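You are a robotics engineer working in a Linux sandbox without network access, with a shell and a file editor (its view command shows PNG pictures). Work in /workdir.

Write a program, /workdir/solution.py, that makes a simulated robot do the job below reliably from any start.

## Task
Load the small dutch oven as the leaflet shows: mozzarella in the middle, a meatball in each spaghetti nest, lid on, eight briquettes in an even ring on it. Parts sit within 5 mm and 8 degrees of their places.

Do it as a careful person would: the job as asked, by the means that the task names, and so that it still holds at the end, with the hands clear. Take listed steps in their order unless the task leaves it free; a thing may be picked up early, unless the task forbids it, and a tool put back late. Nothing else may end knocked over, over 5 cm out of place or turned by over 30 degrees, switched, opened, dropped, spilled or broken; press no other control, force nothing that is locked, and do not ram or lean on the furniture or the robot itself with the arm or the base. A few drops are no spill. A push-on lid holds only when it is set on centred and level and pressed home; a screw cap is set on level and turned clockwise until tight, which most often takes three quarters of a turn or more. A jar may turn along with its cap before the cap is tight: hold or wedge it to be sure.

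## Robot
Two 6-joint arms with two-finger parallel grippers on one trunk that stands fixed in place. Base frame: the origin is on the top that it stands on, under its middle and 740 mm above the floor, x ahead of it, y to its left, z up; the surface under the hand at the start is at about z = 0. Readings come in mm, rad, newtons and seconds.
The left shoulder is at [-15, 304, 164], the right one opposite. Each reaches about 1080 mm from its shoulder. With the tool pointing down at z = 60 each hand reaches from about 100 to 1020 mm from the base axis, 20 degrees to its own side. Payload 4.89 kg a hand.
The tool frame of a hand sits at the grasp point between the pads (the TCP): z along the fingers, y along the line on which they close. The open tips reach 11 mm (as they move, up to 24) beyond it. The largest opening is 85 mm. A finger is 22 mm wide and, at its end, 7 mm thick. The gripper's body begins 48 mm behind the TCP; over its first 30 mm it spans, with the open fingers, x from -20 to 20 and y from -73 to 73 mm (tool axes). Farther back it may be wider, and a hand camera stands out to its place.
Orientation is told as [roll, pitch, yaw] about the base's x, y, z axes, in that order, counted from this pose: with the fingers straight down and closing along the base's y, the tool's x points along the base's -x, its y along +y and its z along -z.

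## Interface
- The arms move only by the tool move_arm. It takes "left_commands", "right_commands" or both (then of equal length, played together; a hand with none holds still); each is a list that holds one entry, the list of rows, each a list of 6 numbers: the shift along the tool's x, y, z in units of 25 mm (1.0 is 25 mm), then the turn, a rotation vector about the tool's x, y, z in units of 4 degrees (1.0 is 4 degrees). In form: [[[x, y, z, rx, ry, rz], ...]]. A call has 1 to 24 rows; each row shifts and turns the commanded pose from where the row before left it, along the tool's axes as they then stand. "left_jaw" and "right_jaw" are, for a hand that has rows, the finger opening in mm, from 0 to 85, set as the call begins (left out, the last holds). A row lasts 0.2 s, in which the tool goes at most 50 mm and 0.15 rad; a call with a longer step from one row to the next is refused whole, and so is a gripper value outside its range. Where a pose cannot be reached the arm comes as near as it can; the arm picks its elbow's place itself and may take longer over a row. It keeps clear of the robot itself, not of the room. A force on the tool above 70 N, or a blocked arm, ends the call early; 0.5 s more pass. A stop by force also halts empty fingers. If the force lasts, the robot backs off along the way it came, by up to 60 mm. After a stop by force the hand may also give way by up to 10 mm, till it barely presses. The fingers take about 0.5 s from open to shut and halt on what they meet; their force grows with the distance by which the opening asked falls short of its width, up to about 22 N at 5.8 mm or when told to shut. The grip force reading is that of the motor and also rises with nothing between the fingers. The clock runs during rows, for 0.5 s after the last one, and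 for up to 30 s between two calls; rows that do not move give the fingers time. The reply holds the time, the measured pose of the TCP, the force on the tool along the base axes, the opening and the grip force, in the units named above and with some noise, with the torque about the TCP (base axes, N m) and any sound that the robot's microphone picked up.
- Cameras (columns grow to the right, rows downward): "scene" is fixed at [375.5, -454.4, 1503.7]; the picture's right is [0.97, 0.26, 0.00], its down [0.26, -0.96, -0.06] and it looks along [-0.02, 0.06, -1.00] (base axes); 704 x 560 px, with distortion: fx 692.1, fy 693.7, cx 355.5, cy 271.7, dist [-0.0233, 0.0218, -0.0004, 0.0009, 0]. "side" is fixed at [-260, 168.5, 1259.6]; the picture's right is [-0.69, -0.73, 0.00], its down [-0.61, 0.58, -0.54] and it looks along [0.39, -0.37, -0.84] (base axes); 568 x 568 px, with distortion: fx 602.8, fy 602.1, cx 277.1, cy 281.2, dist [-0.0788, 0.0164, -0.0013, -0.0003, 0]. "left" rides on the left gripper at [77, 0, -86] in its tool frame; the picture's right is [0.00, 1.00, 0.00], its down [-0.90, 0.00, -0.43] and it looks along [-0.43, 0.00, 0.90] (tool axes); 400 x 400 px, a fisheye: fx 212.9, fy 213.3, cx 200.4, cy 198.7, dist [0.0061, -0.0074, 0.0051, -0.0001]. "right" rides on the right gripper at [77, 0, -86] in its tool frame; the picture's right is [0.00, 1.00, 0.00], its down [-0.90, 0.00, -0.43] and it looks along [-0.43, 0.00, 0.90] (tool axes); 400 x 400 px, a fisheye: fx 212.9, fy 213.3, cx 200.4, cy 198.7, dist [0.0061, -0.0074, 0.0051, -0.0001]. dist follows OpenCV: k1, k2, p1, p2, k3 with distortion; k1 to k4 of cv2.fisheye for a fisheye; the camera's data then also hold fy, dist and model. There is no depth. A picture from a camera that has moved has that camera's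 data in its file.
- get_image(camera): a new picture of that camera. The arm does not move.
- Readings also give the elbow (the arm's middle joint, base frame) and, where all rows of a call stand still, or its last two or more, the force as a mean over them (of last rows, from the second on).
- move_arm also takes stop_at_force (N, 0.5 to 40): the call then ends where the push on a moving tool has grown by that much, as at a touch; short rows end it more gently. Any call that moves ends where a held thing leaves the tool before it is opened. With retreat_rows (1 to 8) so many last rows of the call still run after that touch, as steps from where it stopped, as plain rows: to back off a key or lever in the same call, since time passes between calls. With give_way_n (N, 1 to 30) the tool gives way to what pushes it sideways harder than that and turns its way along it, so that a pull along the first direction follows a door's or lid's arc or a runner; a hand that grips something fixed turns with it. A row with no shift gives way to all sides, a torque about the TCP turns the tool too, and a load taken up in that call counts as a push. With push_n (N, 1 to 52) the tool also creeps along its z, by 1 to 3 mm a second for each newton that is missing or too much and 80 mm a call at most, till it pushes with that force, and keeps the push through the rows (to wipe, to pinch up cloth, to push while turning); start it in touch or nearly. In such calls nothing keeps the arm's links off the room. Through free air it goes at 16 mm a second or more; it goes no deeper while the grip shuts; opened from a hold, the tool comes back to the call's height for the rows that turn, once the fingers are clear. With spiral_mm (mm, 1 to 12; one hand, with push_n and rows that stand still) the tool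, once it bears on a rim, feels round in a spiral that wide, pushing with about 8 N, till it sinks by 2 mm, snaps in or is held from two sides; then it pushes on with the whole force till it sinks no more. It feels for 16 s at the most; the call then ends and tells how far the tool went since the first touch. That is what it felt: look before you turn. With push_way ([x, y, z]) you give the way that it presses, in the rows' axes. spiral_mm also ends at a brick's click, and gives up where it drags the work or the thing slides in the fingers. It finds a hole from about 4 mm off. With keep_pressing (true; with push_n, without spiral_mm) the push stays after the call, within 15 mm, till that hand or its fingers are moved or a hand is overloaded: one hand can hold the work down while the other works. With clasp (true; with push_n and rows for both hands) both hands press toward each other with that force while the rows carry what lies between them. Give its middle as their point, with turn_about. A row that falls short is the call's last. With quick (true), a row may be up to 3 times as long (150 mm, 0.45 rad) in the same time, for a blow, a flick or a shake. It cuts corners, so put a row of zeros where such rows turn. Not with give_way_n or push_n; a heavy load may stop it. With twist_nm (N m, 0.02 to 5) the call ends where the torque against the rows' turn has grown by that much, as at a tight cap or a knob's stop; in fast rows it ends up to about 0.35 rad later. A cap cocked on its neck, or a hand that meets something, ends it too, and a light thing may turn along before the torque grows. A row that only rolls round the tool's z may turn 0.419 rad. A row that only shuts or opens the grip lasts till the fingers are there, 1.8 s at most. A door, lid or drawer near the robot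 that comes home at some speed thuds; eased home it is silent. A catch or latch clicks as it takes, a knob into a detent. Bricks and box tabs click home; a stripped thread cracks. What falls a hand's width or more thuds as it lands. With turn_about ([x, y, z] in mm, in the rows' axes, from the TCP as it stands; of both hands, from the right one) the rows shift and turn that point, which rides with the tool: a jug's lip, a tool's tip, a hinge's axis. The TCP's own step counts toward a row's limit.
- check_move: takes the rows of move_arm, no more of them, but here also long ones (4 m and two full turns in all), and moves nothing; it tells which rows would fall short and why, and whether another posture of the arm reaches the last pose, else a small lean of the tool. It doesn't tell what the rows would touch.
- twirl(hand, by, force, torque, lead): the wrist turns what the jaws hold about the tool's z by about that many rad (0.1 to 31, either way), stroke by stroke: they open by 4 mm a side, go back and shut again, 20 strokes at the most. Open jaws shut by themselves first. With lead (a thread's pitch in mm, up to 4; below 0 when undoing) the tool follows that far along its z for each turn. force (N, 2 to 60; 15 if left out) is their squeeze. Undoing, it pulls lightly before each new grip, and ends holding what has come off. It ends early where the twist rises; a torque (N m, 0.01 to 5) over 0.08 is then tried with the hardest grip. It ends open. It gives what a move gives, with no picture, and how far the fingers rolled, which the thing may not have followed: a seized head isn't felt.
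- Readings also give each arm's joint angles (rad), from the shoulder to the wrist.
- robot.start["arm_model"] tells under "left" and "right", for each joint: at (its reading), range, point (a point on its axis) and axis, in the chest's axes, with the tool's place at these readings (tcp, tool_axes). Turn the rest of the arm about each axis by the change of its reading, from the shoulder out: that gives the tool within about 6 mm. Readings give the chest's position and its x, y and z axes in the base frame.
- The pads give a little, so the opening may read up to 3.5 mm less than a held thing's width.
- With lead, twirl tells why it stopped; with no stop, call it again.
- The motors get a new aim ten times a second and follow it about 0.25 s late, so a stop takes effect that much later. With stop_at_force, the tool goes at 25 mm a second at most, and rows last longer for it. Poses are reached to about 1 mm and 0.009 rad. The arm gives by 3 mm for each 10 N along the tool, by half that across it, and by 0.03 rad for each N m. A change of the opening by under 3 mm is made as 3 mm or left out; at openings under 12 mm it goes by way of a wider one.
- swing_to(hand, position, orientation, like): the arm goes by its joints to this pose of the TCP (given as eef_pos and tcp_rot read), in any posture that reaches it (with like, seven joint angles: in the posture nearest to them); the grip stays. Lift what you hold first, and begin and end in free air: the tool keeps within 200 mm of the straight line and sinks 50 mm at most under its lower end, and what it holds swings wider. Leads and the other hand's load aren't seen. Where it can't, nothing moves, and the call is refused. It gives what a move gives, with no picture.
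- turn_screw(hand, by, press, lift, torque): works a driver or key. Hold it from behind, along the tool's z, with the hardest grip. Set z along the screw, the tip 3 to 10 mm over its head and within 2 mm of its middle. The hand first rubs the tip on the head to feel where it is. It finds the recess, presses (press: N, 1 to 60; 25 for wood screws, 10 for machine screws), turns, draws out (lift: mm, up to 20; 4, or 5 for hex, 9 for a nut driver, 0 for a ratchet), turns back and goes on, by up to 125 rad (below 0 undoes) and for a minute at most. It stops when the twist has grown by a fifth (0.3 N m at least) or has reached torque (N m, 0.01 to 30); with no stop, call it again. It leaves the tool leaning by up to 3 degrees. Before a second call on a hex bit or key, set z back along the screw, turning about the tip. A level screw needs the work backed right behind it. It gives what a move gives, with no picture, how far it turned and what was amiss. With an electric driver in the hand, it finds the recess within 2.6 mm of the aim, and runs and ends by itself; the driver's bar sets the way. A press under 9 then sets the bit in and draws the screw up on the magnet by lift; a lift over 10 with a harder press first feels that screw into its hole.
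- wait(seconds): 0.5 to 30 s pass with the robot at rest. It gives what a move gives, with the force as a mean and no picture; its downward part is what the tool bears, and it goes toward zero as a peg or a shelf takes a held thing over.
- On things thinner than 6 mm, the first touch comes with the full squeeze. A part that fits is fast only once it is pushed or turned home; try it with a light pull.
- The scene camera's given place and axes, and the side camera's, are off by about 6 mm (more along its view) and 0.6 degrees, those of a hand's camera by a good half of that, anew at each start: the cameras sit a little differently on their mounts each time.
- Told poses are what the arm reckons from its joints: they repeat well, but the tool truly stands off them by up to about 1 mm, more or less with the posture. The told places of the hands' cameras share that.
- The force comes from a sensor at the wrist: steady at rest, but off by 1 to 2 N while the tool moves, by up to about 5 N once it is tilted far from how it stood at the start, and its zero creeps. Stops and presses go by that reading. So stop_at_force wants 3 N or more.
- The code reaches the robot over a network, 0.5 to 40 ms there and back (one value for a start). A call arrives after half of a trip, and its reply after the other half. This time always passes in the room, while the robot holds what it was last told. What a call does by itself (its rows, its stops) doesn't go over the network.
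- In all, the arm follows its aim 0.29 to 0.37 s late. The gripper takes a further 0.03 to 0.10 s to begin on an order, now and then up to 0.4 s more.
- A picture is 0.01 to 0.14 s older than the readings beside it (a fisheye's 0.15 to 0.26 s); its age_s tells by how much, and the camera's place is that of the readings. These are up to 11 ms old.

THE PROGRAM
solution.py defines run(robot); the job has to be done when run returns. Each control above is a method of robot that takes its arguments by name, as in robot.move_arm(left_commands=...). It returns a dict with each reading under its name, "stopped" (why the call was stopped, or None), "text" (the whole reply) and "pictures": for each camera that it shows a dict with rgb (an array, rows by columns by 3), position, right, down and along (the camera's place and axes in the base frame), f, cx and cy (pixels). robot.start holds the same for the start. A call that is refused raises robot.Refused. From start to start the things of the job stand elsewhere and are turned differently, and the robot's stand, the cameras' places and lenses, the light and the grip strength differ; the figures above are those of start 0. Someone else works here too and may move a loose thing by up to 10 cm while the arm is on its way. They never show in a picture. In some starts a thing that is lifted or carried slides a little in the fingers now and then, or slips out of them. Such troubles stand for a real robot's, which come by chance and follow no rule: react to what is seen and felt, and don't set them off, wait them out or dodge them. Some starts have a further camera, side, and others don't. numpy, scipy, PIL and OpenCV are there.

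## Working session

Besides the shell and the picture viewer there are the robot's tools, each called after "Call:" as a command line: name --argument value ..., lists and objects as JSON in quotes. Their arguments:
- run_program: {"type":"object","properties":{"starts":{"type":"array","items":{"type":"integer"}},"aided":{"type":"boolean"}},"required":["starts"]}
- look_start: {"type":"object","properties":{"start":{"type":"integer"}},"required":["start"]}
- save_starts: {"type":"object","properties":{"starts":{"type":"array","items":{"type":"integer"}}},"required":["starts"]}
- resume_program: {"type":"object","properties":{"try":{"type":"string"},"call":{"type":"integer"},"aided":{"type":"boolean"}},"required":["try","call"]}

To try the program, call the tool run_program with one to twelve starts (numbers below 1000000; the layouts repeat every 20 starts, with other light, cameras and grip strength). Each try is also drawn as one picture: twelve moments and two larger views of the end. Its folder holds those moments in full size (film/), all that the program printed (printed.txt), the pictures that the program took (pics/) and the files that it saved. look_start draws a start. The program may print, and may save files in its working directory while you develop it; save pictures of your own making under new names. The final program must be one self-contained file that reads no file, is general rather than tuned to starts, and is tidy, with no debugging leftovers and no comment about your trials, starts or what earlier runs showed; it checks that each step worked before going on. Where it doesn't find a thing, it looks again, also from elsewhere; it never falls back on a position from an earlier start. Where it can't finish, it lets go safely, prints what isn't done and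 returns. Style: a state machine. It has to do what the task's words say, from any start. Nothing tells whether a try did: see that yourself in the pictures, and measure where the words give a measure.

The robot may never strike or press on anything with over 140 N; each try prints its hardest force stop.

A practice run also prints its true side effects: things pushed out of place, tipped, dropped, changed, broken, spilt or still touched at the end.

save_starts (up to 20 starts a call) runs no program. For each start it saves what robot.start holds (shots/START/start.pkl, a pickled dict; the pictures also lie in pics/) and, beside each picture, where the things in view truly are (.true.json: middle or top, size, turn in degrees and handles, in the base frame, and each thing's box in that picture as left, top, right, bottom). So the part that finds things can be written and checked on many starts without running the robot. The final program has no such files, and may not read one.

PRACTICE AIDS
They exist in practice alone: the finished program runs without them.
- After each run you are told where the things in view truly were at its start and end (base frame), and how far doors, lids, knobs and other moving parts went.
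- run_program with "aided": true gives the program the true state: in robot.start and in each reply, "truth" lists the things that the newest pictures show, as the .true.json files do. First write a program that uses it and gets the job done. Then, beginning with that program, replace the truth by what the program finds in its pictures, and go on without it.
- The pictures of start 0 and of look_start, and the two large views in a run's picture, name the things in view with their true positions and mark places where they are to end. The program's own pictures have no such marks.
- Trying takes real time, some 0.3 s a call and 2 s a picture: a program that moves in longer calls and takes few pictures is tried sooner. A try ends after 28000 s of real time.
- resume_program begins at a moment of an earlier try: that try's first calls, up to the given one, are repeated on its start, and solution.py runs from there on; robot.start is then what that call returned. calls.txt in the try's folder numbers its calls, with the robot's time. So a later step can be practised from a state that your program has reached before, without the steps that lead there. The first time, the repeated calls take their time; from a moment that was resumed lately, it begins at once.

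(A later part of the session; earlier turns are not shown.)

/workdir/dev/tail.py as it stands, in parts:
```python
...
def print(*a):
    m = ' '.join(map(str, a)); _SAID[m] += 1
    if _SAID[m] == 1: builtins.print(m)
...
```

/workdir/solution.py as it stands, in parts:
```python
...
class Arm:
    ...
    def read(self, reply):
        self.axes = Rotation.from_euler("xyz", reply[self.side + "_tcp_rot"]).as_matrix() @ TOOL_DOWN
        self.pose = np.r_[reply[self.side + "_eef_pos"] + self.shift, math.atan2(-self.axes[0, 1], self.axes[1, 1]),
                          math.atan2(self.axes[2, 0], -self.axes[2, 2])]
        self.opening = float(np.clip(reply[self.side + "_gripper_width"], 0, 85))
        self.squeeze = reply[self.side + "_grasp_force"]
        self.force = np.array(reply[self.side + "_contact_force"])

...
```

```bash
cd /workdir; sed -n 840,1240p solution.py
```

```text
# ---------------------------------------------------------------- moving an arm

class Snag(Exception):
    """A step didn't go as it should."""


LEANS = np.array([0, 7, -7, 14, -14, 21, -21, 28, -28, 35, 42, 49]) * DEG
WAY_UP = (0, 15, 35, 60, 85, 115)
HOVER = 35.0             # a hand stops this far above a place, to look and then to feel its way down
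LID_HOVER = 70.0         # leaves room for a lid that hangs askew
SIGHT_ANGLE = 13 * DEG   # between the tool's z and the line of sight to what is looked at
STROKE = 4.5             # of the jaws on a delicate thing: short, but more than the least they can make
FAINT_GRIP = 0.25        # newtons: the pads touch something
LIGHT_GRIP = 1.1         # newtons: enough to lift a delicate thing


class Arm:
    """One arm: weighs poses, finds ways between them, moves and takes pictures."""

    def __init__(self, robot, side, room):
        self.robot, self.side, self.room = robot, side, room
        start = robot.start
        shoulder = np.array(start["arm_model"][side]["point"][0]) @ np.array(start["chest axes"])
        self.chain = Chain(shoulder + start["chest position"])
        self.other = None    # the other arm
        self.mount = None    # the camera's correction, once it is measured
        self.load = None     # the kind of thing that is in the hand
        self.looks = []      # what it has looked at since its last grip, and at which yaw
        self.misses = []     # the poses in which a grip has failed
        self.shift = np.zeros(3)           # from the told TCP to where the camera would see it
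        self.doubt = np.diag([1.0, 1, 0])  # the covariance of that shift
        self.dice = np.random.default_rng(0)
        self.read(start)
        self.rest = self.pose

    def read(self, reply):
        self.axes = Rotation.from_euler("xyz", reply[self.side + "_tcp_rot"]).as_matrix() @ TOOL_DOWN
        self.pose = np.r_[reply[self.side + "_eef_pos"] + self.shift, math.atan2(-self.axes[0, 1], self.axes[1, 1]),
                          math.atan2(self.axes[2, 0], -self.axes[2, 2])]
        self.opening = float(np.clip(reply[self.side + "_gripper_width"], 0, 85))
        self.squeeze = reply[self.side + "_grasp_force"]
        self.force = np.array(reply[self.side + "_contact_force"])

    # ------------------------------------------------------------ planning

    def gaps(self, poses, opening, load, other_pose):
        """For each pose the arm's ease, its links' gap to the room, and the balls of the hand and of its load."""
        tool = hand_balls(opening)
        links, hand, ease = self.chain.posture(poses, tool, load_balls(load))
        hand, carried = hand[:, :len(tool)], hand[:, len(tool):]
        other = np.concatenate(self.other.chain.posture(other_pose[None], hand_balls(85)[:10], load_balls(None))[:2], 1)
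        between = gap_between(np.concatenate([links, hand[:, :10], carried], 1), other) - 20
        return np.minimum(ease, between), self.room.gap(links[:, 3:]) - 6, hand, carried

    def swivel_range(self):
        """The swivels that the shoulder's drum, which sticks out sideways, can get to past the oven."""
        swivels = np.arange(-160, 161) * DEG
        drum = self.chain.shoulder + DRUM_OFFSET * heading(swivels + self.chain.sign * math.pi / 2)
        free = self.room.gap(np.c_[drum, np.full(len(drum), DRUM_RADIUS)][:, None]) > 6
        stretches, _ = ndimage.label(free)
        own = stretches == stretches[np.argmin(abs(swivels - self.chain.to_polar(self.pose)[0]) + 9 * ~free)]
        return swivels[own].min(), swivels[own].max()

    def cost(self, poses, opening, heights=(0,), taken=None, load=None):
        """How awkward each pose is, and the way up from it; infinite if it can't be had."""
        flat = poses.reshape(-1, 5)
        swivel, (least, most) = self.chain.to_polar(flat)[:, 0], self.swivel_range()
        cost = np.where((swivel < least) | (swivel > most), np.inf, 0.0)
        for height in heights:
            open_ = np.isfinite(cost)
            if open_.any():
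                ease, links, hand, _ = self.gaps(raised(flat[open_], height), opening, load, self.other.rest)
                gap = self.room.free(hand, taken)
                tight = np.exp(-np.maximum([ease / 20, links / 12, gap / 3], -1)).T @ [2, 3, 3]
                worse = np.where(np.min([ease, links, gap + 2], 0) < 0, np.inf, tight + self.room.overhang(hand) / 120)
                cost[open_] = np.maximum(cost[open_], worse)
        return cost.reshape(poses.shape[:-1])

    def travel(self, poses):
        """A small cost for the turn of the wrist that it takes to get to each pose."""
        return abs(self.chain.to_polar(poses)[..., 3] - self.chain.to_polar(self.pose)[3]) / 8

    def steps(self, begin, end, stride):
        """Poses, a row apart, on the way between two that is straight in polar terms."""
        begin, end = self.chain.to_polar(begin), self.chain.to_polar(end)
        change = np.diff(self.chain.from_polar(np.linspace(begin, end, 21)), axis=0) * 20
        rows = max(length(change[:, :3]).max() / stride, length(change[:, 3:]).max() / 0.125,
                   abs(end[0] - begin[0]) / 0.09)
        pace = np.r_[0.5, np.ones(max(math.ceil(rows) - 1, 0)), 0.5]
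        return self.chain.from_polar(begin + (end - begin) * (np.cumsum(pace) / pace.sum())[:, None])

    def detours(self, goal, count):
        """The corners of ways to a pose, best first: up, across and down at several levels, then a number
        of ways across through poses that are drawn at random. The lid goes high, since it may tip in the fingers."""
        low, high = sorted((self.pose[2], goal[2]))
        wanted = high if self.load is LID else low
        levels = sorted({max(level, low) for level in (wanted, 90, 130, 170, 210, 260, 330, 420)},
                        key=lambda level: (level < wanted, abs(level - wanted)))
        ends = np.array([[raised(pose, max(level - pose[2], 0)) for pose in (self.pose, goal)] for level in levels])
        yield from ([self.pose, *pair, goal] for pair in ends)
        least, most = self.swivel_range()
        ends = self.chain.to_polar(ends[self.dice.integers(len(ends), size=count)])
        drawn = self.dice.uniform([least, 250, 200, -2.8, -0.3], [most, 700, 620, 2.8, 0.8], (count, 2, 5))
        vias = np.choose(self.dice.integers(3, size=drawn.shape), [ends[:, :1], ends[:, 1:], drawn])
        ways = np.concatenate([ends[:, :1], vias, ends[:, 1:]], 1)
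        lengths = length(np.diff(ways, axis=1) * [500, 1, 1, 150, 150]).sum(1) + ways[:, 0, 2] + ways[:, -1, 2]
        yield from ([self.pose, *self.chain.from_polar(way), goal] for way in ways[np.argsort(lengths)])

    def path(self, corners, stride):
        return np.concatenate([corners[:1]] + [self.steps(begin, end, stride) for begin, end in zip(corners, corners[1:])
                                               if length(end - begin) > 1e-6])

    def clears(self, path, taken):
        """Whether a path clears the room. It has to keep a wider margin away from its ends,
        and may lead out of a tight place but not further into it."""
        aside = np.min([apart(path, end) + 150 * length(wrap(path[:, 3:] - end[3:])) for end in path[[0, -1]]], 0)
        ease, links, *balls = self.gaps(path, self.opening, self.load, self.other.pose)
        slack = np.array([ease, links, self.room.free(np.concatenate(balls, 1), taken) - np.clip(aside - 3, 2, 15)])
        return np.all(slack >= np.minimum(np.maximum.accumulate(slack, 1), 0) - 1)

    def routes(self, goal, taken, count):
        """The rows' poses of the ways to a pose that clear the room, between the rows as well."""
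        for corners in self.detours(goal, count):
            path = self.path(corners, 30 if self.load else 42)
            if self.clears(path, taken) and self.clears(self.path(corners, 7), taken):
                yield path

    # ------------------------------------------------------------ moving

    def rows(self, poses):
        """Rows for move_arm that lead through poses from the measured one."""
        places, axes = np.vstack([self.pose[:3], poses[:, :3]]), np.concatenate([self.axes[None], tool_axes(poses)])
        shifts = np.einsum("nij,ni->nj", axes[:-1], np.diff(places, axis=0))
        turns = Rotation.from_matrix(np.einsum("nij,nik->njk", axes[:-1], axes[1:])).as_rotvec()
        return np.c_[shifts / 25, turns / (4 * DEG)].tolist()

    def send(self, rows, **options):
        """Plays rows. True if they ended at a touch that was asked for."""
        for first in range(0, len(rows), 24):
            reply = self.robot.move_arm(**{self.side + "_commands": [rows[first:first + 24]]}, **options)
            self.read(reply)
            stopped = reply["stopped"] or ""
            if "left the tool" in stopped:
                self.load = None
            if "as was asked" in stopped:
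                return True
            if stopped or "out of reach" in reply["text"]:
                raise Snag(stopped or "the arm fell short of a pose")
        return False

    def reachable(self, path):
        sparse = path[np.unique(np.linspace(0, len(path) - 1, 24).round().astype(int))]
        try:
            return "short" not in self.robot.check_move(**{self.side + "_commands": [self.rows(sparse)]})["text"]
        except self.robot.Refused:
            return True

    def go(self, poses, costs, hover=0.0, taken=None):
        """Goes to, or hovers over, the best of the poses to which there is a way; gives its index."""
        poses, costs = poses.reshape(-1, 5), (costs + self.travel(poses)).ravel()
        best = np.argsort(costs)[:min(8, np.isfinite(costs).sum())]
        for index, count in [(index, 0) for index in best] + [(index, 400) for index in best[:3]]:
            for path in islice(self.routes(raised(poses[index], hover), taken, count), 12 if count else 2):
                if self.reachable(np.vstack([path, poses[index]])):
                    self.send(self.rows(np.vstack([path[1:], path[-1], path[-1]])))
                    return index
        raise Snag("there is no free way for the " + self.side + " arm")

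    def slide(self, pose, stride, touch=None):
        """Goes straight to a near pose. True if it ended early at a touch of that many newtons."""
        change = np.r_[pose[:3] - self.pose[:3], wrap(pose[3:] - self.pose[3:])]
        count = max(math.ceil(length(change[:3]) / stride), math.ceil(length(change[3:]) / 0.03), 1)
        poses = self.pose + change * np.minimum(np.arange(1, count + 2) / count, 1)[:, None]
        return self.send(self.rows(poses), **({"stop_at_force": touch} if touch else {}))

    def rise(self, height):
        self.slide(raised(self.pose, height), 10)

    def clear_off(self):
        """Rises clear of small parts, and of the oven's rim if that is near."""
        near = apart(self.pose, self.room.oven.place) < RIM_RADIUS + 70
        height = max(min(HOVER + 10, 250 - self.pose[2]), (RIM_Z + 55) * near - self.pose[2])
        if height > 0:
            self.rise(height)

    def jaws(self, opening):
        self.read(self.robot.move_arm(**{self.side + "_commands": [[[0.0] * 6] * 4], self.side + "_jaw": float(opening)}))

    def mean_squeeze(self):
        forces = []
        for _ in range(3):
            self.read(self.robot.wait(seconds=0.5))
            forces.append(self.squeeze)
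        return np.mean(forces)

    def holds(self, grip):
        """Whether the jaws bear on a thing of the right width."""
        return abs(self.opening - grip.width) < 6 and (self.squeeze > 3 or self.mean_squeeze() > FAINT_GRIP)

    def shut_on(self, grip):
        """Shuts the jaws; true if they hold the thing. On a delicate one they shut in short
        strokes, each a little further than the last, till the pads just bear."""
        if not grip.feel:
            self.jaws(grip.shut)
            return self.holds(grip)
        asked = grip.shut
        while asked > grip.width - 6:
            if abs(self.opening - asked - STROKE) > 3:
                self.jaws(asked + STROKE)
            self.jaws(asked)
            force = self.mean_squeeze()
            if force > LIGHT_GRIP:
                return True
            asked -= grip.feel / 4 if force > FAINT_GRIP else grip.feel
        return False

    def park(self):
        if length(self.pose[:3] - self.rest[:3]) > 15:
            self.choose_rest()
            self.go(self.rest, np.zeros(()))

    def choose_rest(self):
        """A high pose, swung as far to the arm's own side as the oven lets it."""
        least, most = self.swivel_range()
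        swivel = np.clip(-60 * DEG * self.chain.sign, least + 8 * DEG, most - 8 * DEG)
        self.rest = self.chain.from_polar(np.array([swivel, 340, 510, 0, 0]))

    # ------------------------------------------------------------ looking

    def view(self):
        picture = self.robot.get_image(camera=self.side)["pictures"][self.side]
        return View(picture, self.opening, np.zeros(6) if self.mount is None else self.mount)

    def align(self, miss, yaw):
        """Refines the shift with how far a thing shows from where it was let go at a yaw. Only
        the part along the line on which the jaws close counts, since they centre it there."""
        across = heading(yaw + math.pi / 2)
        gain = self.doubt @ across / (across @ self.doubt @ across + 0.4)
        step = gain * np.clip(miss @ across, -2.5, 2.5)
        self.shift, self.pose = self.shift + step, self.pose + np.r_[step, 0, 0]
        self.doubt = self.doubt - np.outer(gain, across @ self.doubt)

    def lookouts(self, point, distance):
        """Poses that show a point from about a distance, with their costs. Nearly above it is best,
        and a side from which it has just been seen is avoided."""
        yaws, slants, farther = np.meshgrid(ANY_TURN, np.array([0, -13, 12, -26, 24, 36, 48]) * DEG, [1, 1.2, 1.5])
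        poses = np.zeros((*yaws.shape, 5))
        poses[..., 3], poses[..., 4] = yaws, SIGHT_ANGLE + slants
        sight = distance * farther[..., None] * [-math.sin(SIGHT_ANGLE), 0, math.cos(SIGHT_ANGLE)]
        poses[..., :3] = point - np.einsum("...ij,...j->...i", tool_axes(poses), CAMERA_IN_TOOL + sight)
        costs = self.cost(poses, self.opening, load=self.load) + (slants / (14 * DEG)) ** 2 + 6 * (farther - 1)
        for seen, yaw in self.looks:
            costs += (apart(seen, point) < 30) * 3 * np.exp(-(wrap(yaws - yaw) / (60 * DEG)) ** 2)
        return poses, costs

    def look_at(self, point, distance):
        self.go(*self.lookouts(point, distance))
        self.looks.append((point, self.pose[3]))
        return self.view()

    def best_grip(self, thing, goal):
        """The best grip for a thing: the cost of its poses, with the best way to put it on the goal."""
        options = []
        for rank, grip in enumerate(thing.kind.grips):
            takes, puts = (grip_poses(spot, grip, grip.turns, LEANS) for spot in (thing, goal))
            cost = self.cost(takes, grip.opened, WAY_UP, thing, thing.kind) + (LEANS / thing.kind.lean) ** 2 + rank
            cost += sum(2 * (apart(takes, miss) < 20) * np.cos(takes[..., 3] - miss[3]) ** 2 for miss in self.misses)
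            useful = np.isfinite(cost).any(0)
            cost[:, useful] += self.cost(puts[:, useful], grip.released, WAY_UP, thing, thing.kind).min(0)
            options.append((cost, takes, grip))
        return min(options, key=lambda option: option[0].min())

    def best_drag(self, lid, goal):
        """The best way to pull the lid towards the leaflet by its rim: a cost that includes
        the grip afterwards, the pose of the shut fingers inside the rim, and the shift."""
        options, home = [(np.inf, None, None)], lid.place
        others = replace(self.room, things=[thing for thing in self.room.things if thing is not lid])
        rim = np.c_[AROUND[::3] * (LID_RADIUS - 8), np.full(len(AROUND[::3]), 8)]
        for way in ANY_TURN:
            poses = np.zeros((5, 4, 5))
            poses[..., 3], poses[..., 4] = way + np.arange(-60, 61, 30)[:, None] * DEG, np.array([0, 14, 25, 35]) * DEG
            poses[..., :3] = home + heading(way) * (LID_RINGS[0].radius - 21) - tool_axes(poses)[..., 2] * tip_reach(0)
            poses[..., 2] += LID_FACE + 3 + 11 * np.sin(poses[..., 4])
            cost = self.cost(poses, 0, WAY_UP) + (poses[..., 4] / (35 * DEG)) ** 2
            for shift in heading(way) * np.arange(35, 180, 35)[:, None]:
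                lid.place = home + shift
                lifted = rim + np.c_[lid.place + UP * np.array([[24], [60], [95]]), np.zeros(3)][:, None]
                if (np.isinf(cost).all() or others.gap(lifted).min() < 10
                        or apart(lid.place, self.chain.shoulder) < LID_RADIUS + 90
                        or apart(lid.place, others.leaflet.place) > apart(home, others.leaflet.place)):
                    break
                cost = np.maximum(cost, self.cost(poses + np.r_[shift, 0, 0], 0, WAY_UP))
                options.append((cost.min() / 3 + length(shift) / 150 + self.best_grip(lid, goal)[0].min(),
                                poses[np.unravel_index(cost.argmin(), cost.shape)], shift))
            lid.place = home
        return min(options, key=lambda option: option[0])


# ---------------------------------------------------------------- the job

class State(Enum):
    SURVEY = auto()    # find the oven and the leaflet
    MEASURE = auto()   # measure the oven's place and turn, and the mount of the hand's camera
    INSPECT = auto()   # look at the oven and take up the first step that isn't done
    SEARCH = auto()    # look round for the thing that the step needs
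    APPROACH = auto()  # choose the thing and the arm, and look closely
    DRAG = auto()      # pull the lid to where its handle can be taken
    PICK = auto()
    PLACE = auto()
    RECOVER = auto()   # get clear after a snag
    FINISH = auto()
    END = auto()


PLAN = ([(MOZZARELLA, 0, 0)]
        + [(kind, NEST_RING, turn * DEG) for kind in (NEST, MEATBALL) for turn in (0, 120, 240)]
        + [(LID, 0, 90 * DEG)]
        + [(BRIQUETTE, BRIQUETTE_RING, turn * DEG) for turn in (225, 180, 270, 135, 315, 90, 0, 45)])
LID_STEP = 7
MOST_TRIES, MOST_SNAGS, MOST_STATES = 9, 30, 400
TIGHT, LOOSE = (3.0, 6 * DEG), (4.5, 7.5 * DEG)  # how far off a part may seem, at first and later
AWKWARD = 5                                      # the cost of a grip above which the lid is dragged first


class Job:
    def __init__(self, robot):
        self.robot, self.room = robot, Room()
        self.arm, other = (Arm(robot, side, self.room) for side in ("right", "left"))
        self.arm.other, other.other = other, self.arm
        self.done = set()        # the steps of the plan that were seen to be done
        self.tries = Counter()
        self.snags = 0
        self.step = None
        self.goal = None         # where the thing of the present step is to go
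        self.sure = False        # whether the oven has been measured since the last grip
        self.thing = None
        self.close_view = None
        self.mottling = Mottling()
        self.lost_oven = False
        self.turn_known_at = None  # where the oven stood when its turn was measured
        self.held = None         # the grip and the lean, while the thing is in the hand
        self.put = None          # the arm, the spot and the hand's yaw of the last thing let go
        self.vacated = []        # spots from which things were taken
        self.troubles = []       # arms and places at which a grip has failed
        self.hints = []          # places at which a thing was lost

    def run(self):
        state, count = State.SURVEY, 0
        while state is not State.END:
            count += 1
            if count > MOST_STATES or self.snags > MOST_SNAGS:
                state = State.FINISH
            try:
                state = getattr(self, state.name.lower())()
            except (Snag, self.robot.Refused) as snag:
                print(f"{state.name.lower()}: {snag}")
                self.snags += 1
                state = {State.SURVEY: State.FINISH, State.FINISH: State.END}.get(state, State.RECOVER)

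    # ------------------------------------------------------------ states

    def survey(self):
        room, arms = self.room, (self.arm, self.arm.other)
        pictures = self.robot.start["pictures"]
        hands = [View(pictures[arm.side], arm.opening) for arm in arms]
        for _ in range(4):
            place = find_oven(hands + [View(pictures[name]) for name in ("scene", "side") if name in pictures])
            if place is not None:
                hands.sort(key=lambda view: apart(view.place, place))
                room.leaflet = find_leaflet(hands[0], place) or find_leaflet(hands[1], place)
            if room.leaflet:
                break
            for arm in arms:
                arm.rise(70)
            hands, pictures = [arm.view() for arm in arms], self.robot.get_image(camera="scene")["pictures"]
        else:
            raise Snag("the oven and the leaflet don't show")
        fit = fit_rings(hands[:1], OVEN_RINGS, place)
        room.oven = Spot(fit[0] if fit else place)
        room.ground = [[*room.oven.place[:2], 130]] + [[*arm.chain.shoulder[:2], 150] for arm in arms]
        for arm in arms:
            arm.choose_rest()
        return State.MEASURE

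    def measure(self):
        room, views = self.room, []
        if not self.held:
            self.use(self.arm_to_see(room.oven.place + UP * RIM_Z, 190))
        arm, self.sure = self.arm, False
        calibrate = arm.mount is None
        for distance, aside in ((340, 0), (190, 0), (250, 70), (250, -70)) if calibrate else ((300, 0), (215, 0)):
            views.append(arm.look_at(room.oven.place + [0, aside, (self.level() + RIM_Z) / 2], distance))
            fit = self.fit_oven(views, room.oven.place, calibrate)
            if fit is None and self.spot_oven(views[-1]):
                return State.INSPECT
            if fit is None:
                raise Snag("the oven isn't where it was")
            self.move_oven(fit[0], room.oven.yaw)
        if self.turn_known_at is None or apart(self.turn_known_at, fit[0]) > 4:
            self.move_oven(fit[0], room.oven.yaw + self.oven_turn(views))
            self.turn_known_at = fit[0]
```

```bash
cd /workdir; sed -n 1240,1630p solution.py
```

```text
            self.turn_known_at = fit[0]
        self.sure, self.lost_oven = True, False
        if calibrate:
            arm.mount = fit[2]
            for view in views:
                self.scan(view, room.oven.place, 480, renew=False)
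        return State.PLACE if self.held else State.INSPECT

    def inspect(self):
        room = self.room
        self.use(self.arm_to_see(room.oven.place + UP * RIM_Z, 190))
        if self.arm.mount is None or (self.lost_oven and not self.lid_astray()):
            return State.MEASURE
        view = self.arm.look_at(room.oven.place + UP * self.level(), 215)
        if self.lid_astray():
            if not any(self.see_lid(view, place) for place in [room.lid().place, *spot_lids(view, room.lid().place, 130)]):
                room.things.remove(room.lid())
                raise Snag("the lid isn't on the oven")
        elif fit := self.sight_oven(view):
            self.move_oven(fit[0], room.oven.yaw)
        else:
            return State.MEASURE
        self.scan(view, room.oven.place, RIM_RADIUS)
        self.learn_aim()
        checked = {LID_STEP, None}
        while (step := self.open_step()) not in checked and self.tries[step]:
            checked.add(step)
            goal = self.goal_of(step)
            self.scan(self.arm.look_at(goal.middle, 175), goal.place, 45)
        return self.take_up(step)

    def search(self):
        room, kind, visited = self.room, self.goal.kind, []
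        kin = [thing.place for thing in room.things if thing.kind in FOOD and kind in FOOD and not room.on_oven(thing)]
        round_oven = [room.oven.place + [x, y, 0] for y in (250, -250, 0, 480, -480) for x in (-120, 120)]
        for distance in (330, 230):
            for point in self.hints[::-1] + kin + round_oven:
                if any(apart(point, place) < 90 and distance == far for place, far in visited):
                    continue
                visited.append((point, distance))
                try:
                    self.arm = self.arm_to_see(at_height(point, 0), distance)
                    self.arm.other.park()
                    self.scan(self.arm.look_at(at_height(point, 0), distance), point, distance)
                except Snag as snag:
                    print(f"search: {snag}")
                if self.spares():
                    return State.APPROACH
        print(f"No {kind.name} is to be found.")
        return State.FINISH

    def approach(self):
        room = self.room
        if not self.spares():
            return State.SEARCH
        arm, thing = self.choose(self.spares())
        self.use(arm)
        if arm.mount is None:
            return State.MEASURE
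        self.close_view = arm.look_at(thing.middle, 230 if thing.kind is LID else 180)
        self.scan(self.close_view, thing.place, 130)
        self.thing = room.nearest(thing.kind, thing.place, 15)
        if self.thing is None:
            self.hints.append(thing.place)
            return State.APPROACH
        for other in room.things:
            if (other.kind is thing.kind is BRIQUETTE and not room.on_oven(other)
                    and apart(other.place, thing.place) < 80 and room.shows(self.close_view, other)):
                self.mottling.learn(self.close_view, other)
        if self.thing.overturned:
            self.tries[self.step] += 1
            self.troubles.append((arm, self.thing.place))
            raise Snag("the nest lies upside down")
        if thing.kind is LID and not room.covered() and arm.best_grip(self.thing, self.goal)[0].min() > AWKWARD:
            return State.DRAG
        return State.PICK

    def drag(self):
        arm, lid = self.arm, self.thing
        cost, pose, shift = arm.best_drag(lid, self.goal)
        if cost >= arm.best_grip(lid, self.goal)[0].min():
            return State.PICK
        arm.jaws(0)
        arm.go(pose, np.zeros(()), HOVER)
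        if arm.slide(pose, 5, touch=6):
            raise Snag("the fingers met something on their way to the lid's rim")
        slack = shift / length(shift) * 6
        arm.slide(pose + np.r_[shift + slack, 0, 0], 8)
        lid.place = lid.place + shift
        arm.slide(pose + np.r_[shift, 0, 0], 4)
        arm.clear_off()
        arm.jaws(85)
        return State.APPROACH

    def pick(self):
        arm, thing = self.arm, self.thing
        self.tries[self.step] += 1
        self.troubles.append((arm, thing.place))
        cost, takes, grip = arm.best_grip(thing, self.goal)
        arm.jaws(grip.opened)
        turn, lean = np.unravel_index(arm.go(takes, cost, HOVER, thing), cost.shape)
        self.confirm(thing, arm.view())
        pose = grip_poses(thing, grip, grip.turns, LEANS)[turn, lean]
        arm.misses.append(pose)
        if arm.slide(raised(pose, 22), 5, touch=5) or arm.slide(pose, 2.5, touch=5):
            if arm.pose[2] - pose[2] > 5:
                raise Snag(f"the fingers met something on their way to the {thing.kind.name}")
            arm.rise(1)
        if not arm.shut_on(grip):
            raise Snag(f"the fingers missed the {thing.kind.name}")
        self.room.things.remove(thing)
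        if not self.room.on_oven(thing):
            self.vacated.append(replace(thing))
        self.held, self.sure, arm.load, arm.looks = (grip, LEANS[lean]), False, thing.kind, []
        arm.rise(HOVER)
        if not arm.holds(grip):
            raise Snag(f"the {thing.kind.name} has stayed behind")
        self.troubles.pop()
        arm.misses.pop()
        return State.PLACE

    def place(self):
        arm, goal, (grip, lean) = self.arm, self.goal, self.held
        hover = LID_HOVER if goal.kind is LID else max(RIM_Z + 25 - goal.place[2], 50) if self.room.on_oven(goal) else HOVER
        puts = grip_poses(goal, grip, grip.turns, np.array([lean]))[:, 0]
        pose = puts[arm.go(puts, arm.cost(puts, grip.released, WAY_UP, load=goal.kind), hover)]
        view = arm.view()
        if not arm.holds(grip):
            raise Snag(f"the {goal.kind.name} is no longer in the hand")
        if self.room.on_oven(goal):
            if goal.kind is LID:
                lid = fit_lid([view], goal.place + UP * hover)
                if self.tries[self.step] < 4 and not (lid and apart(lid.place, goal.place) < 5.5 and lid.tilt < 5 * DEG):
                    raise Snag("the lid has shifted in the fingers")
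            elif not (self.sure or self.sight_oven(view)):
                return State.MEASURE
        arm.slide(raised(pose, 12), 5, touch=9 if goal.kind is LID else 5)
        arm.slide(raised(pose, -3 if goal.kind is LID else -0.5), 1, touch=9 if goal.kind is LID else 3.5)
        if arm.pose[2] - pose[2] > 12 and self.room.on_oven(goal):
            raise Snag(f"the {goal.kind.name} met something above its place")
        self.put = arm, replace(goal, place=goal.place + at_height(arm.pose - pose, 0)), arm.pose[3]
        self.let_go(grip.released)
        self.room.add(self.put[1])
        return State.INSPECT

    def recover(self):
        arm = self.arm
        arm.read(self.robot.wait(seconds=0.5))
        if arm.load and arm.holds(self.held[0]):
            arm.clear_off()
            self.goal = self.free_spot(arm.load)
            return State.PLACE
        lost, place = self.held, at_height(arm.pose, 0)
        if lost or arm.opening < 80:
            self.let_go(min(arm.opening + 5, 85))
        if lost:
            self.hints.append(place)
            self.scan(arm.look_at(place, 330), place, 330)
        return State.INSPECT

    def finish(self):
        arm = self.arm
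        missing = Counter(kind.name for step, (kind, _, _) in enumerate(PLAN) if step not in self.done)
        print("Not done: " + ", ".join(f"{count} x {name}" for name, count in missing.items()) if missing
              else "The oven is loaded.")
        if arm.load:
            arm.slide(raised(arm.pose, -arm.pose[2]), 2.5, touch=4)
            self.let_go(self.held[0].released)
        if self.room.oven:
            arm.park()
        return State.END

    # ------------------------------------------------------------ deciding

    def goal_of(self, step):
        (kind, radius, turn), oven = PLAN[step], self.room.oven
        if kind is LID:
            return Spot(oven.place + UP * LID_SEAT, oven.yaw + turn, LID)
        middle = (oven.place + self.room.lid().place) / 2 if kind is BRIQUETTE and self.room.covered() else oven.place
        place = middle + heading(oven.yaw + turn) * radius
        nest = kind is MEATBALL and self.room.nearest(NEST, place, 12)
        return self.room.stand(kind, (nest.place + place) / 2 if nest else place, oven.yaw + turn)

    def thing_on(self, step):
        """The thing that sits as a step wants it, if there is one."""
        goal = self.goal_of(step)
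        settled = step in self.done or self.tries[step] > 2 or goal.kind in (MEATBALL, LID)
        reach, turn = LOOSE if settled else TIGHT
        thing = self.room.nearest(goal.kind, goal.place, reach)
        if (thing and abs(thing.place[2] - goal.place[2]) < 2 and thing.tilt < turn
                and not (goal.kind.period and abs(wrap(thing.yaw - goal.yaw, goal.kind.period)) > turn)):
            return thing
        return None

    def open_step(self):
        """Notes which steps are done, and gives the first that isn't."""
        hidden = self.done & set(range(LID_STEP)) if self.room.covered() else set()
        self.done = hidden | {step for step in range(len(PLAN)) if self.thing_on(step)}
        return min(set(range(len(PLAN))) - self.done, default=None)

    def take_up(self, step):
        """Sets the goal: the step's own, or a free spot for what is in its way."""
        room, self.step = self.room, step
        if step is None or self.tries[step] >= MOST_TRIES:
            return State.FINISH
        self.goal = self.goal_of(step)
        in_the_way = [room.lid()] if room.covered() and step <= LID_STEP else [
            thing for thing in self.strays() if thing.kind is not self.goal.kind
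            and apart(thing.place, self.goal.place) < thing.kind.radius + self.goal.kind.radius + 8]
        if in_the_way:
            self.goal = self.free_spot(in_the_way[0].kind)
        return State.APPROACH

    def strays(self):
        """The things in or on the oven that don't sit as they should."""
        placed = [self.thing_on(step) for step in self.done]
        return [thing for thing in self.room.things if self.room.on_oven(thing) and thing not in placed
                and not (self.room.covered() and thing.place[2] < RIM_Z / 2)]

    def spares(self):
        """The things that could be taken to the goal; one that lies astray in the oven comes first."""
        strays = [thing for thing in self.strays() if thing.kind is self.goal.kind]
        if strays or not self.room.on_oven(self.goal):
            return sorted(strays, key=lambda thing: apart(thing.place, self.goal.place))[:1]
        return [thing for thing in self.room.things if thing.kind is self.goal.kind and not self.room.on_oven(thing)]

    def free_spot(self, kind):
        """A spot off the oven where a thing can be put down."""
        for spot in self.vacated:
            if spot.kind is kind and all(apart(spot.place, thing.place) > kind.radius + thing.kind.radius
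                                         for thing in self.room.things if not self.room.on_oven(thing)):
                return replace(spot, axis=UP)
        raise Snag(f"there is no free spot for the {kind.name}")

    def effort(self, arm, thing):
        """The cost of an arm's best way to deal with a thing."""
        cost = arm.best_grip(thing, self.goal)[0].min()
        if thing.kind is LID and cost > AWKWARD and not self.room.covered():
            return min(cost, arm.best_drag(thing, self.goal)[0])
        return cost

    def choose(self, things):
        """The arm and the thing that make the easiest grip."""
        options = []
        for arm in (self.arm, self.arm.other):
            for thing in sorted(things, key=lambda thing: apart(thing.place, self.goal.place)):
                cost = min(self.effort(arm, thing), 30) + 2 * (arm is not self.arm)
                cost += 3 * sum(by is arm and apart(place, thing.place) < 15 for by, place in self.troubles)
                if cost < 2.5:
                    return arm, thing
                options.append((cost, arm, thing))
        return min(options, key=lambda option: option[0])[1:]

    def arm_to_see(self, point, distance):
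        for arm in (self.arm, self.arm.other):
            if np.isfinite(arm.lookouts(point, distance)[1]).any():
                return arm
        raise Snag("neither hand can look there")

    # ------------------------------------------------------------ acting

    def use(self, arm):
        self.arm = arm
        arm.other.park()

    def let_go(self, opening):
        self.held = self.arm.load = None
        self.arm.jaws(opening)
        self.arm.clear_off()
        self.arm.jaws(85)

    # ------------------------------------------------------------ seeing

    def level(self):
        """The height of what shows from above in the middle of the oven."""
        return LID_SEAT + LID_FACE if self.room.covered() else SAUCE_Z

    def fit_oven(self, views, rough, calibrate=False):
        """Fits the oven's rim and sauce, or the lid once that is on."""
        if LID_STEP not in self.done:
            return fit_rings(views, OVEN_RINGS, at_height(rough, 0), calibrate=calibrate)
        seat = self.room.lid().place - self.room.oven.place
        fit = fit_rings(views, LID_RINGS, at_height(rough, 0) + seat, calibrate=calibrate)
        return fit and (fit[0] - seat, *fit[1:])

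    def confirm(self, thing, view):
        """Refines a thing's place, and its height, with a second view."""
        if thing.kind is LID:
            seen = fit_lid([self.close_view, view], thing.place)
        elif thing.kind is BRIQUETTE and self.room.on_oven(thing):
            seen = thing
        else:
            seen = fit_part([self.close_view, view], thing)
        if seen is None or apart(seen.place, thing.place) > (10 if seen.tilt and thing.kind is LID else 4):
            raise Snag(f"the {thing.kind.name} isn't where it was")
        floor = min((0.0, thing.place[2]), key=lambda z: abs(z - seen.place[2]))
        thing.place = at_height(seen.place, (floor + seen.place[2]) / 2) if abs(floor - seen.place[2]) < 3 else seen.place

    def learn_aim(self):
        """Aligns the arm with its camera by the thing it has just let go, unless that may have settled."""
        if self.put:
            (arm, spot, yaw), self.put = self.put, None
            seen = self.room.nearest(spot.kind, spot.place, 5)
            if arm is self.arm and seen not in (None, spot) and spot.kind not in (MEATBALL, LID):
                arm.align(seen.place - spot.place, yaw)

    def sight_oven(self, view):
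        """The oven's fit in a view, if it shows where it was."""
        fit = self.fit_oven([view], self.room.oven.place)
        return fit if fit and apart(fit[0], self.room.oven.place) < 3 else None

    def oven_turn(self, views):
        """How far the oven has turned: by its ears or, where the lid hides them, by the lid's handle."""
        oven, lid = self.room.oven, self.room.lid()
        if self.room.covered():
            return wrap(find_bar(views, lid.place, np.eye(3)) - lid.yaw, math.pi)
        return wrap(find_ears(views, oven.place) - oven.yaw, math.pi)

    def move_oven(self, place, yaw):
        """Notes where the oven stands; what is in it, and a goal on it, go along."""
        room, oven = self.room, self.room.oven
        turn = Rotation.from_rotvec(UP * (yaw - oven.yaw))
        for spot in room.things + ([self.goal] if self.goal else []):
            if room.on_oven(spot):
                spot.place, spot.yaw = at_height(place, 0) + turn.apply(spot.place - oven.place), spot.yaw + yaw - oven.yaw
        oven.place, oven.yaw = at_height(place, 0), yaw
        room.ground[0][:2] = place[:2]

    def spot_oven(self, view):
        """Notes the rough place at which a view shows the oven. True if, instead, it shows the
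        lid lying astray on it."""
        room, self.lost_oven = self.room, True
        lids = spot_lids(view, room.oven.place + UP * LID_SEAT, 130)
        for guess in lids if LID_STEP in self.done else [find_oven([view])]:
            if guess is not None and (fit := self.fit_oven([view], guess, self.arm.mount is None)):
                self.move_oven(fit[0], room.oven.yaw)
                return False
        return not (room.lid() or self.held) and any(self.see_lid(view, place) for place in lids)

    def lid_astray(self):
        return self.room.covered() and LID_STEP not in self.done

    def see_lid(self, view, rough):
        lid = fit_lid([view], rough)
        if lid:
            self.room.things = [thing for thing in self.room.things if thing.kind is not LID]
            self.room.add(lid)
        return lid

    def find_parts(self, view, kind, centre, reach):
        """The parts of a kind that a view shows within reach of a place: on the table, in the oven or on its lid."""
        room, found = self.room, []
        if kind is BRIQUETTE and room.covered():
            found = [room.stand(kind, spot.place, spot.yaw)
                     for spot in self.mottling.find(view, room.lid().place + UP * LID_FACE, 88)
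                     if apart(spot.place, centre) < reach]
        for level in [TRAY_Z] * (reach > RIM_RADIUS) + [SAUCE_Z] * (kind in FOOD and not room.covered()):
            for rough in spot_parts(view, kind, at_height(centre, level), reach):
                rough = room.stand(kind, rough.place, rough.yaw)
                spot = abs(rough.place[2] - level) < 15 and fit_part([view], rough)
                if (spot and not room.hides(view.place, spot.middle)
                        and all(apart(spot.place, other.place) > 1.5 * kind.radius for other in found)):
                    found.append(spot)
        return found

    def scan(self, view, centre, reach, renew=True):
        """Notes the things that a view shows within reach of a place. To renew is to trust
        the view more than what was known."""
        room = self.room
        if not room.covered() and (renew or not room.lid()):
            lids = [place for place in spot_lids(view, at_height(centre, 0), reach)
                    if apart(place, room.oven.place) > SAUCE_RADIUS + LID_RADIUS - 10 and not room.hides(view.place, place)]
            if not any(self.see_lid(view, place) for place in lids) and (lid := room.nearest(LID, centre, reach / 2)):
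                room.things.remove(lid)
        for kind in (*FOOD, BRIQUETTE):
            found = self.find_parts(view, kind, centre, reach)
            for thing in [thing for thing in room.things if thing.kind is kind]:
                again = [spot for spot in found if apart(spot.place, thing.place) < 1.5 * kind.radius]
                gone = apart(thing.place, centre) < reach - 10 and room.shows(view, thing)
                if renew and (again or gone):
                    room.things.remove(thing)
                else:
                    found = [spot for spot in found if spot not in again]
            for spot in found:
                room.add(spot)


def run(robot):
    Job(robot).run()
```

```bash
cd /workdir; python - <<'E'
import ast,re,collections
src=open('solution.py').read()
t=ast.parse(src)
defs=[]
for n in ast.walk(t):
    if isinstance(n,(ast.FunctionDef,ast.ClassDef)): defs.append(n.name)
    if isinstance(n,ast.Name) and isinstance(n.ctx,ast.Store): defs.append(n.id)
    if isinstance(n,ast.Attribute) and isinstance(n.ctx,ast.Store): defs.append(n.attr)
    if isinstance(n,(ast.Import,ast.ImportFrom)):
        defs+= [(a.asname or a.name) for a in n.names]
    if isinstance(n,ast.arg): defs.append(n.arg)
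loads=collections.Counter()
for n in ast.walk(t):
    if isinstance(n,ast.Name) and isinstance(n.ctx,ast.Load): loads[n.id]+=1
    if isinstance(n,ast.Attribute) and isinstance(n.ctx,ast.Load): loads[n.attr]+=1
print(sorted({d for d in defs if not loads[d]}))
# per function unused locals/args
for f in ast.walk(t):
    if isinstance(f,ast.FunctionDef):
        st={n.id for n in ast.walk(f) if isinstance(n,ast.Name) and isinstance(n.ctx,ast.Store)}|{a.arg for a in f.args.args}
        ld={n.id for n in ast.walk(f) if isinstance(n,ast.Name) and isinstance(n.ctx,ast.Load)}
        u=st-ld-{'_','self'}
        if u: print(f.name,u)
E
grep -n -i -E "truth|start [0-9]|trial[s ]|debug|open\(|pickle|imwrite|earlier|layout" solution.py; awk 'length>120{print FILENAME": "FNR": "length": "$0}' dev/p_{head,view,kit,find,arm,room,move,job}.py
```

```text
['_', '__init__', 'approach', 'drag', 'finish', 'inspect', 'measure', 'pick', 'recover', 'search', 'sees', 'survey']
384:        values[leeway > 0] = trial * leeway[leeway > 0]
dev/p_kit.py: 40: 125:     return (replace(tight, opened=width + 10, released=width + 4.5), tight) + (replace(tight, higher=higher),) * (higher > 0)
dev/p_kit.py: 50: 125: MEATBALL = Kind("meatball", 14.5, 27, 13.5, 0.5, grips(ANY_TURN, 29, 25), rounded(14.5, 24, 2), (0.13, 0.066), lean=10 * DEG)
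dev/p_find.py: 111: 121:                 edges.append((view, ring, view.project(circle + offset[:, None] * outward)[seen & (slope > ring.slope)]))
dev/p_find.py: 127: 123:         rise = np.tanh(ndimage.gaussian_filter1d(ear, 1.5, order=1, mode="wrap") / 0.1) * ndimage.minimum_filter1d(seen, 7)
dev/p_find.py: 128: 121:         flank = flank + ndimage.gaussian_filter1d(np.roll(rise, -half_width) - np.roll(rise, half_width), 2, mode="wrap")
dev/p_find.py: 129: 121:         tip = tip + ndimage.uniform_filter1d(np.tanh((beyond.mean(0) - ear) / 0.3) * seen * also.all(0), 30, mode="wrap")
dev/p_find.py: 267: 124:     top = spot.place + UP * spot.kind.height * 0.9 + AROUND * spot.kind.radius * np.linspace(inner, outer, 3)[:, None, None]
dev/p_arm.py: 11: 122:     finger = [[0, 36 + half * 0.38, -66, 22], [0, half + 18, tip - 57, 15], [0, 18, -68, 24], [0, half + 8, tip - 34, 12]]
dev/p_room.py: 99: 131:         hidden = thing.place[2] < RIM_Z / 2 and (through.any() if self.covered() or not self.on_oven(thing) else not through.all())
dev/p_move.py: 110: 121:         return np.concatenate([corners[:1]] + [self.steps(begin, end, stride) for begin, end in zip(corners, corners[1:])
dev/p_move.py: 187: 122:         self.read(self.robot.move_arm(**{self.side + "_commands": [[[0.0] * 6] * 4], self.side + "_jaw": float(opening)}))
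dev/p_job.py: 118: 123:             if not any(self.see_lid(view, place) for place in [room.lid().place, *spot_lids(view, room.lid().place, 130)]):
dev/p_job.py: 226: 124:         hover = LID_HOVER if goal.kind is LID else max(RIM_Z + 25 - goal.place[2], 50) if self.room.on_oven(goal) else HOVER
dev/p_job.py: 235: 121:                 if self.tries[self.step] < 4 and not (lid and apart(lid.place, goal.place) < 5.5 and lid.tilt < 5 * DEG):
dev/p_job.py: 399: 122:         thing.place = at_height(seen.place, (floor + seen.place[2]) / 2) if abs(floor - seen.place[2]) < 3 else seen.place
dev/p_job.py: 427: 123:                 spot.place, spot.yaw = at_height(place, 0) + turn.apply(spot.place - oven.place), spot.yaw + yaw - oven.yaw
dev/p_job.py: 474: 124:                     if apart(place, room.oven.place) > SAUCE_RADIUS + LID_RADIUS - 10 and not room.hides(view.place, place)]
```

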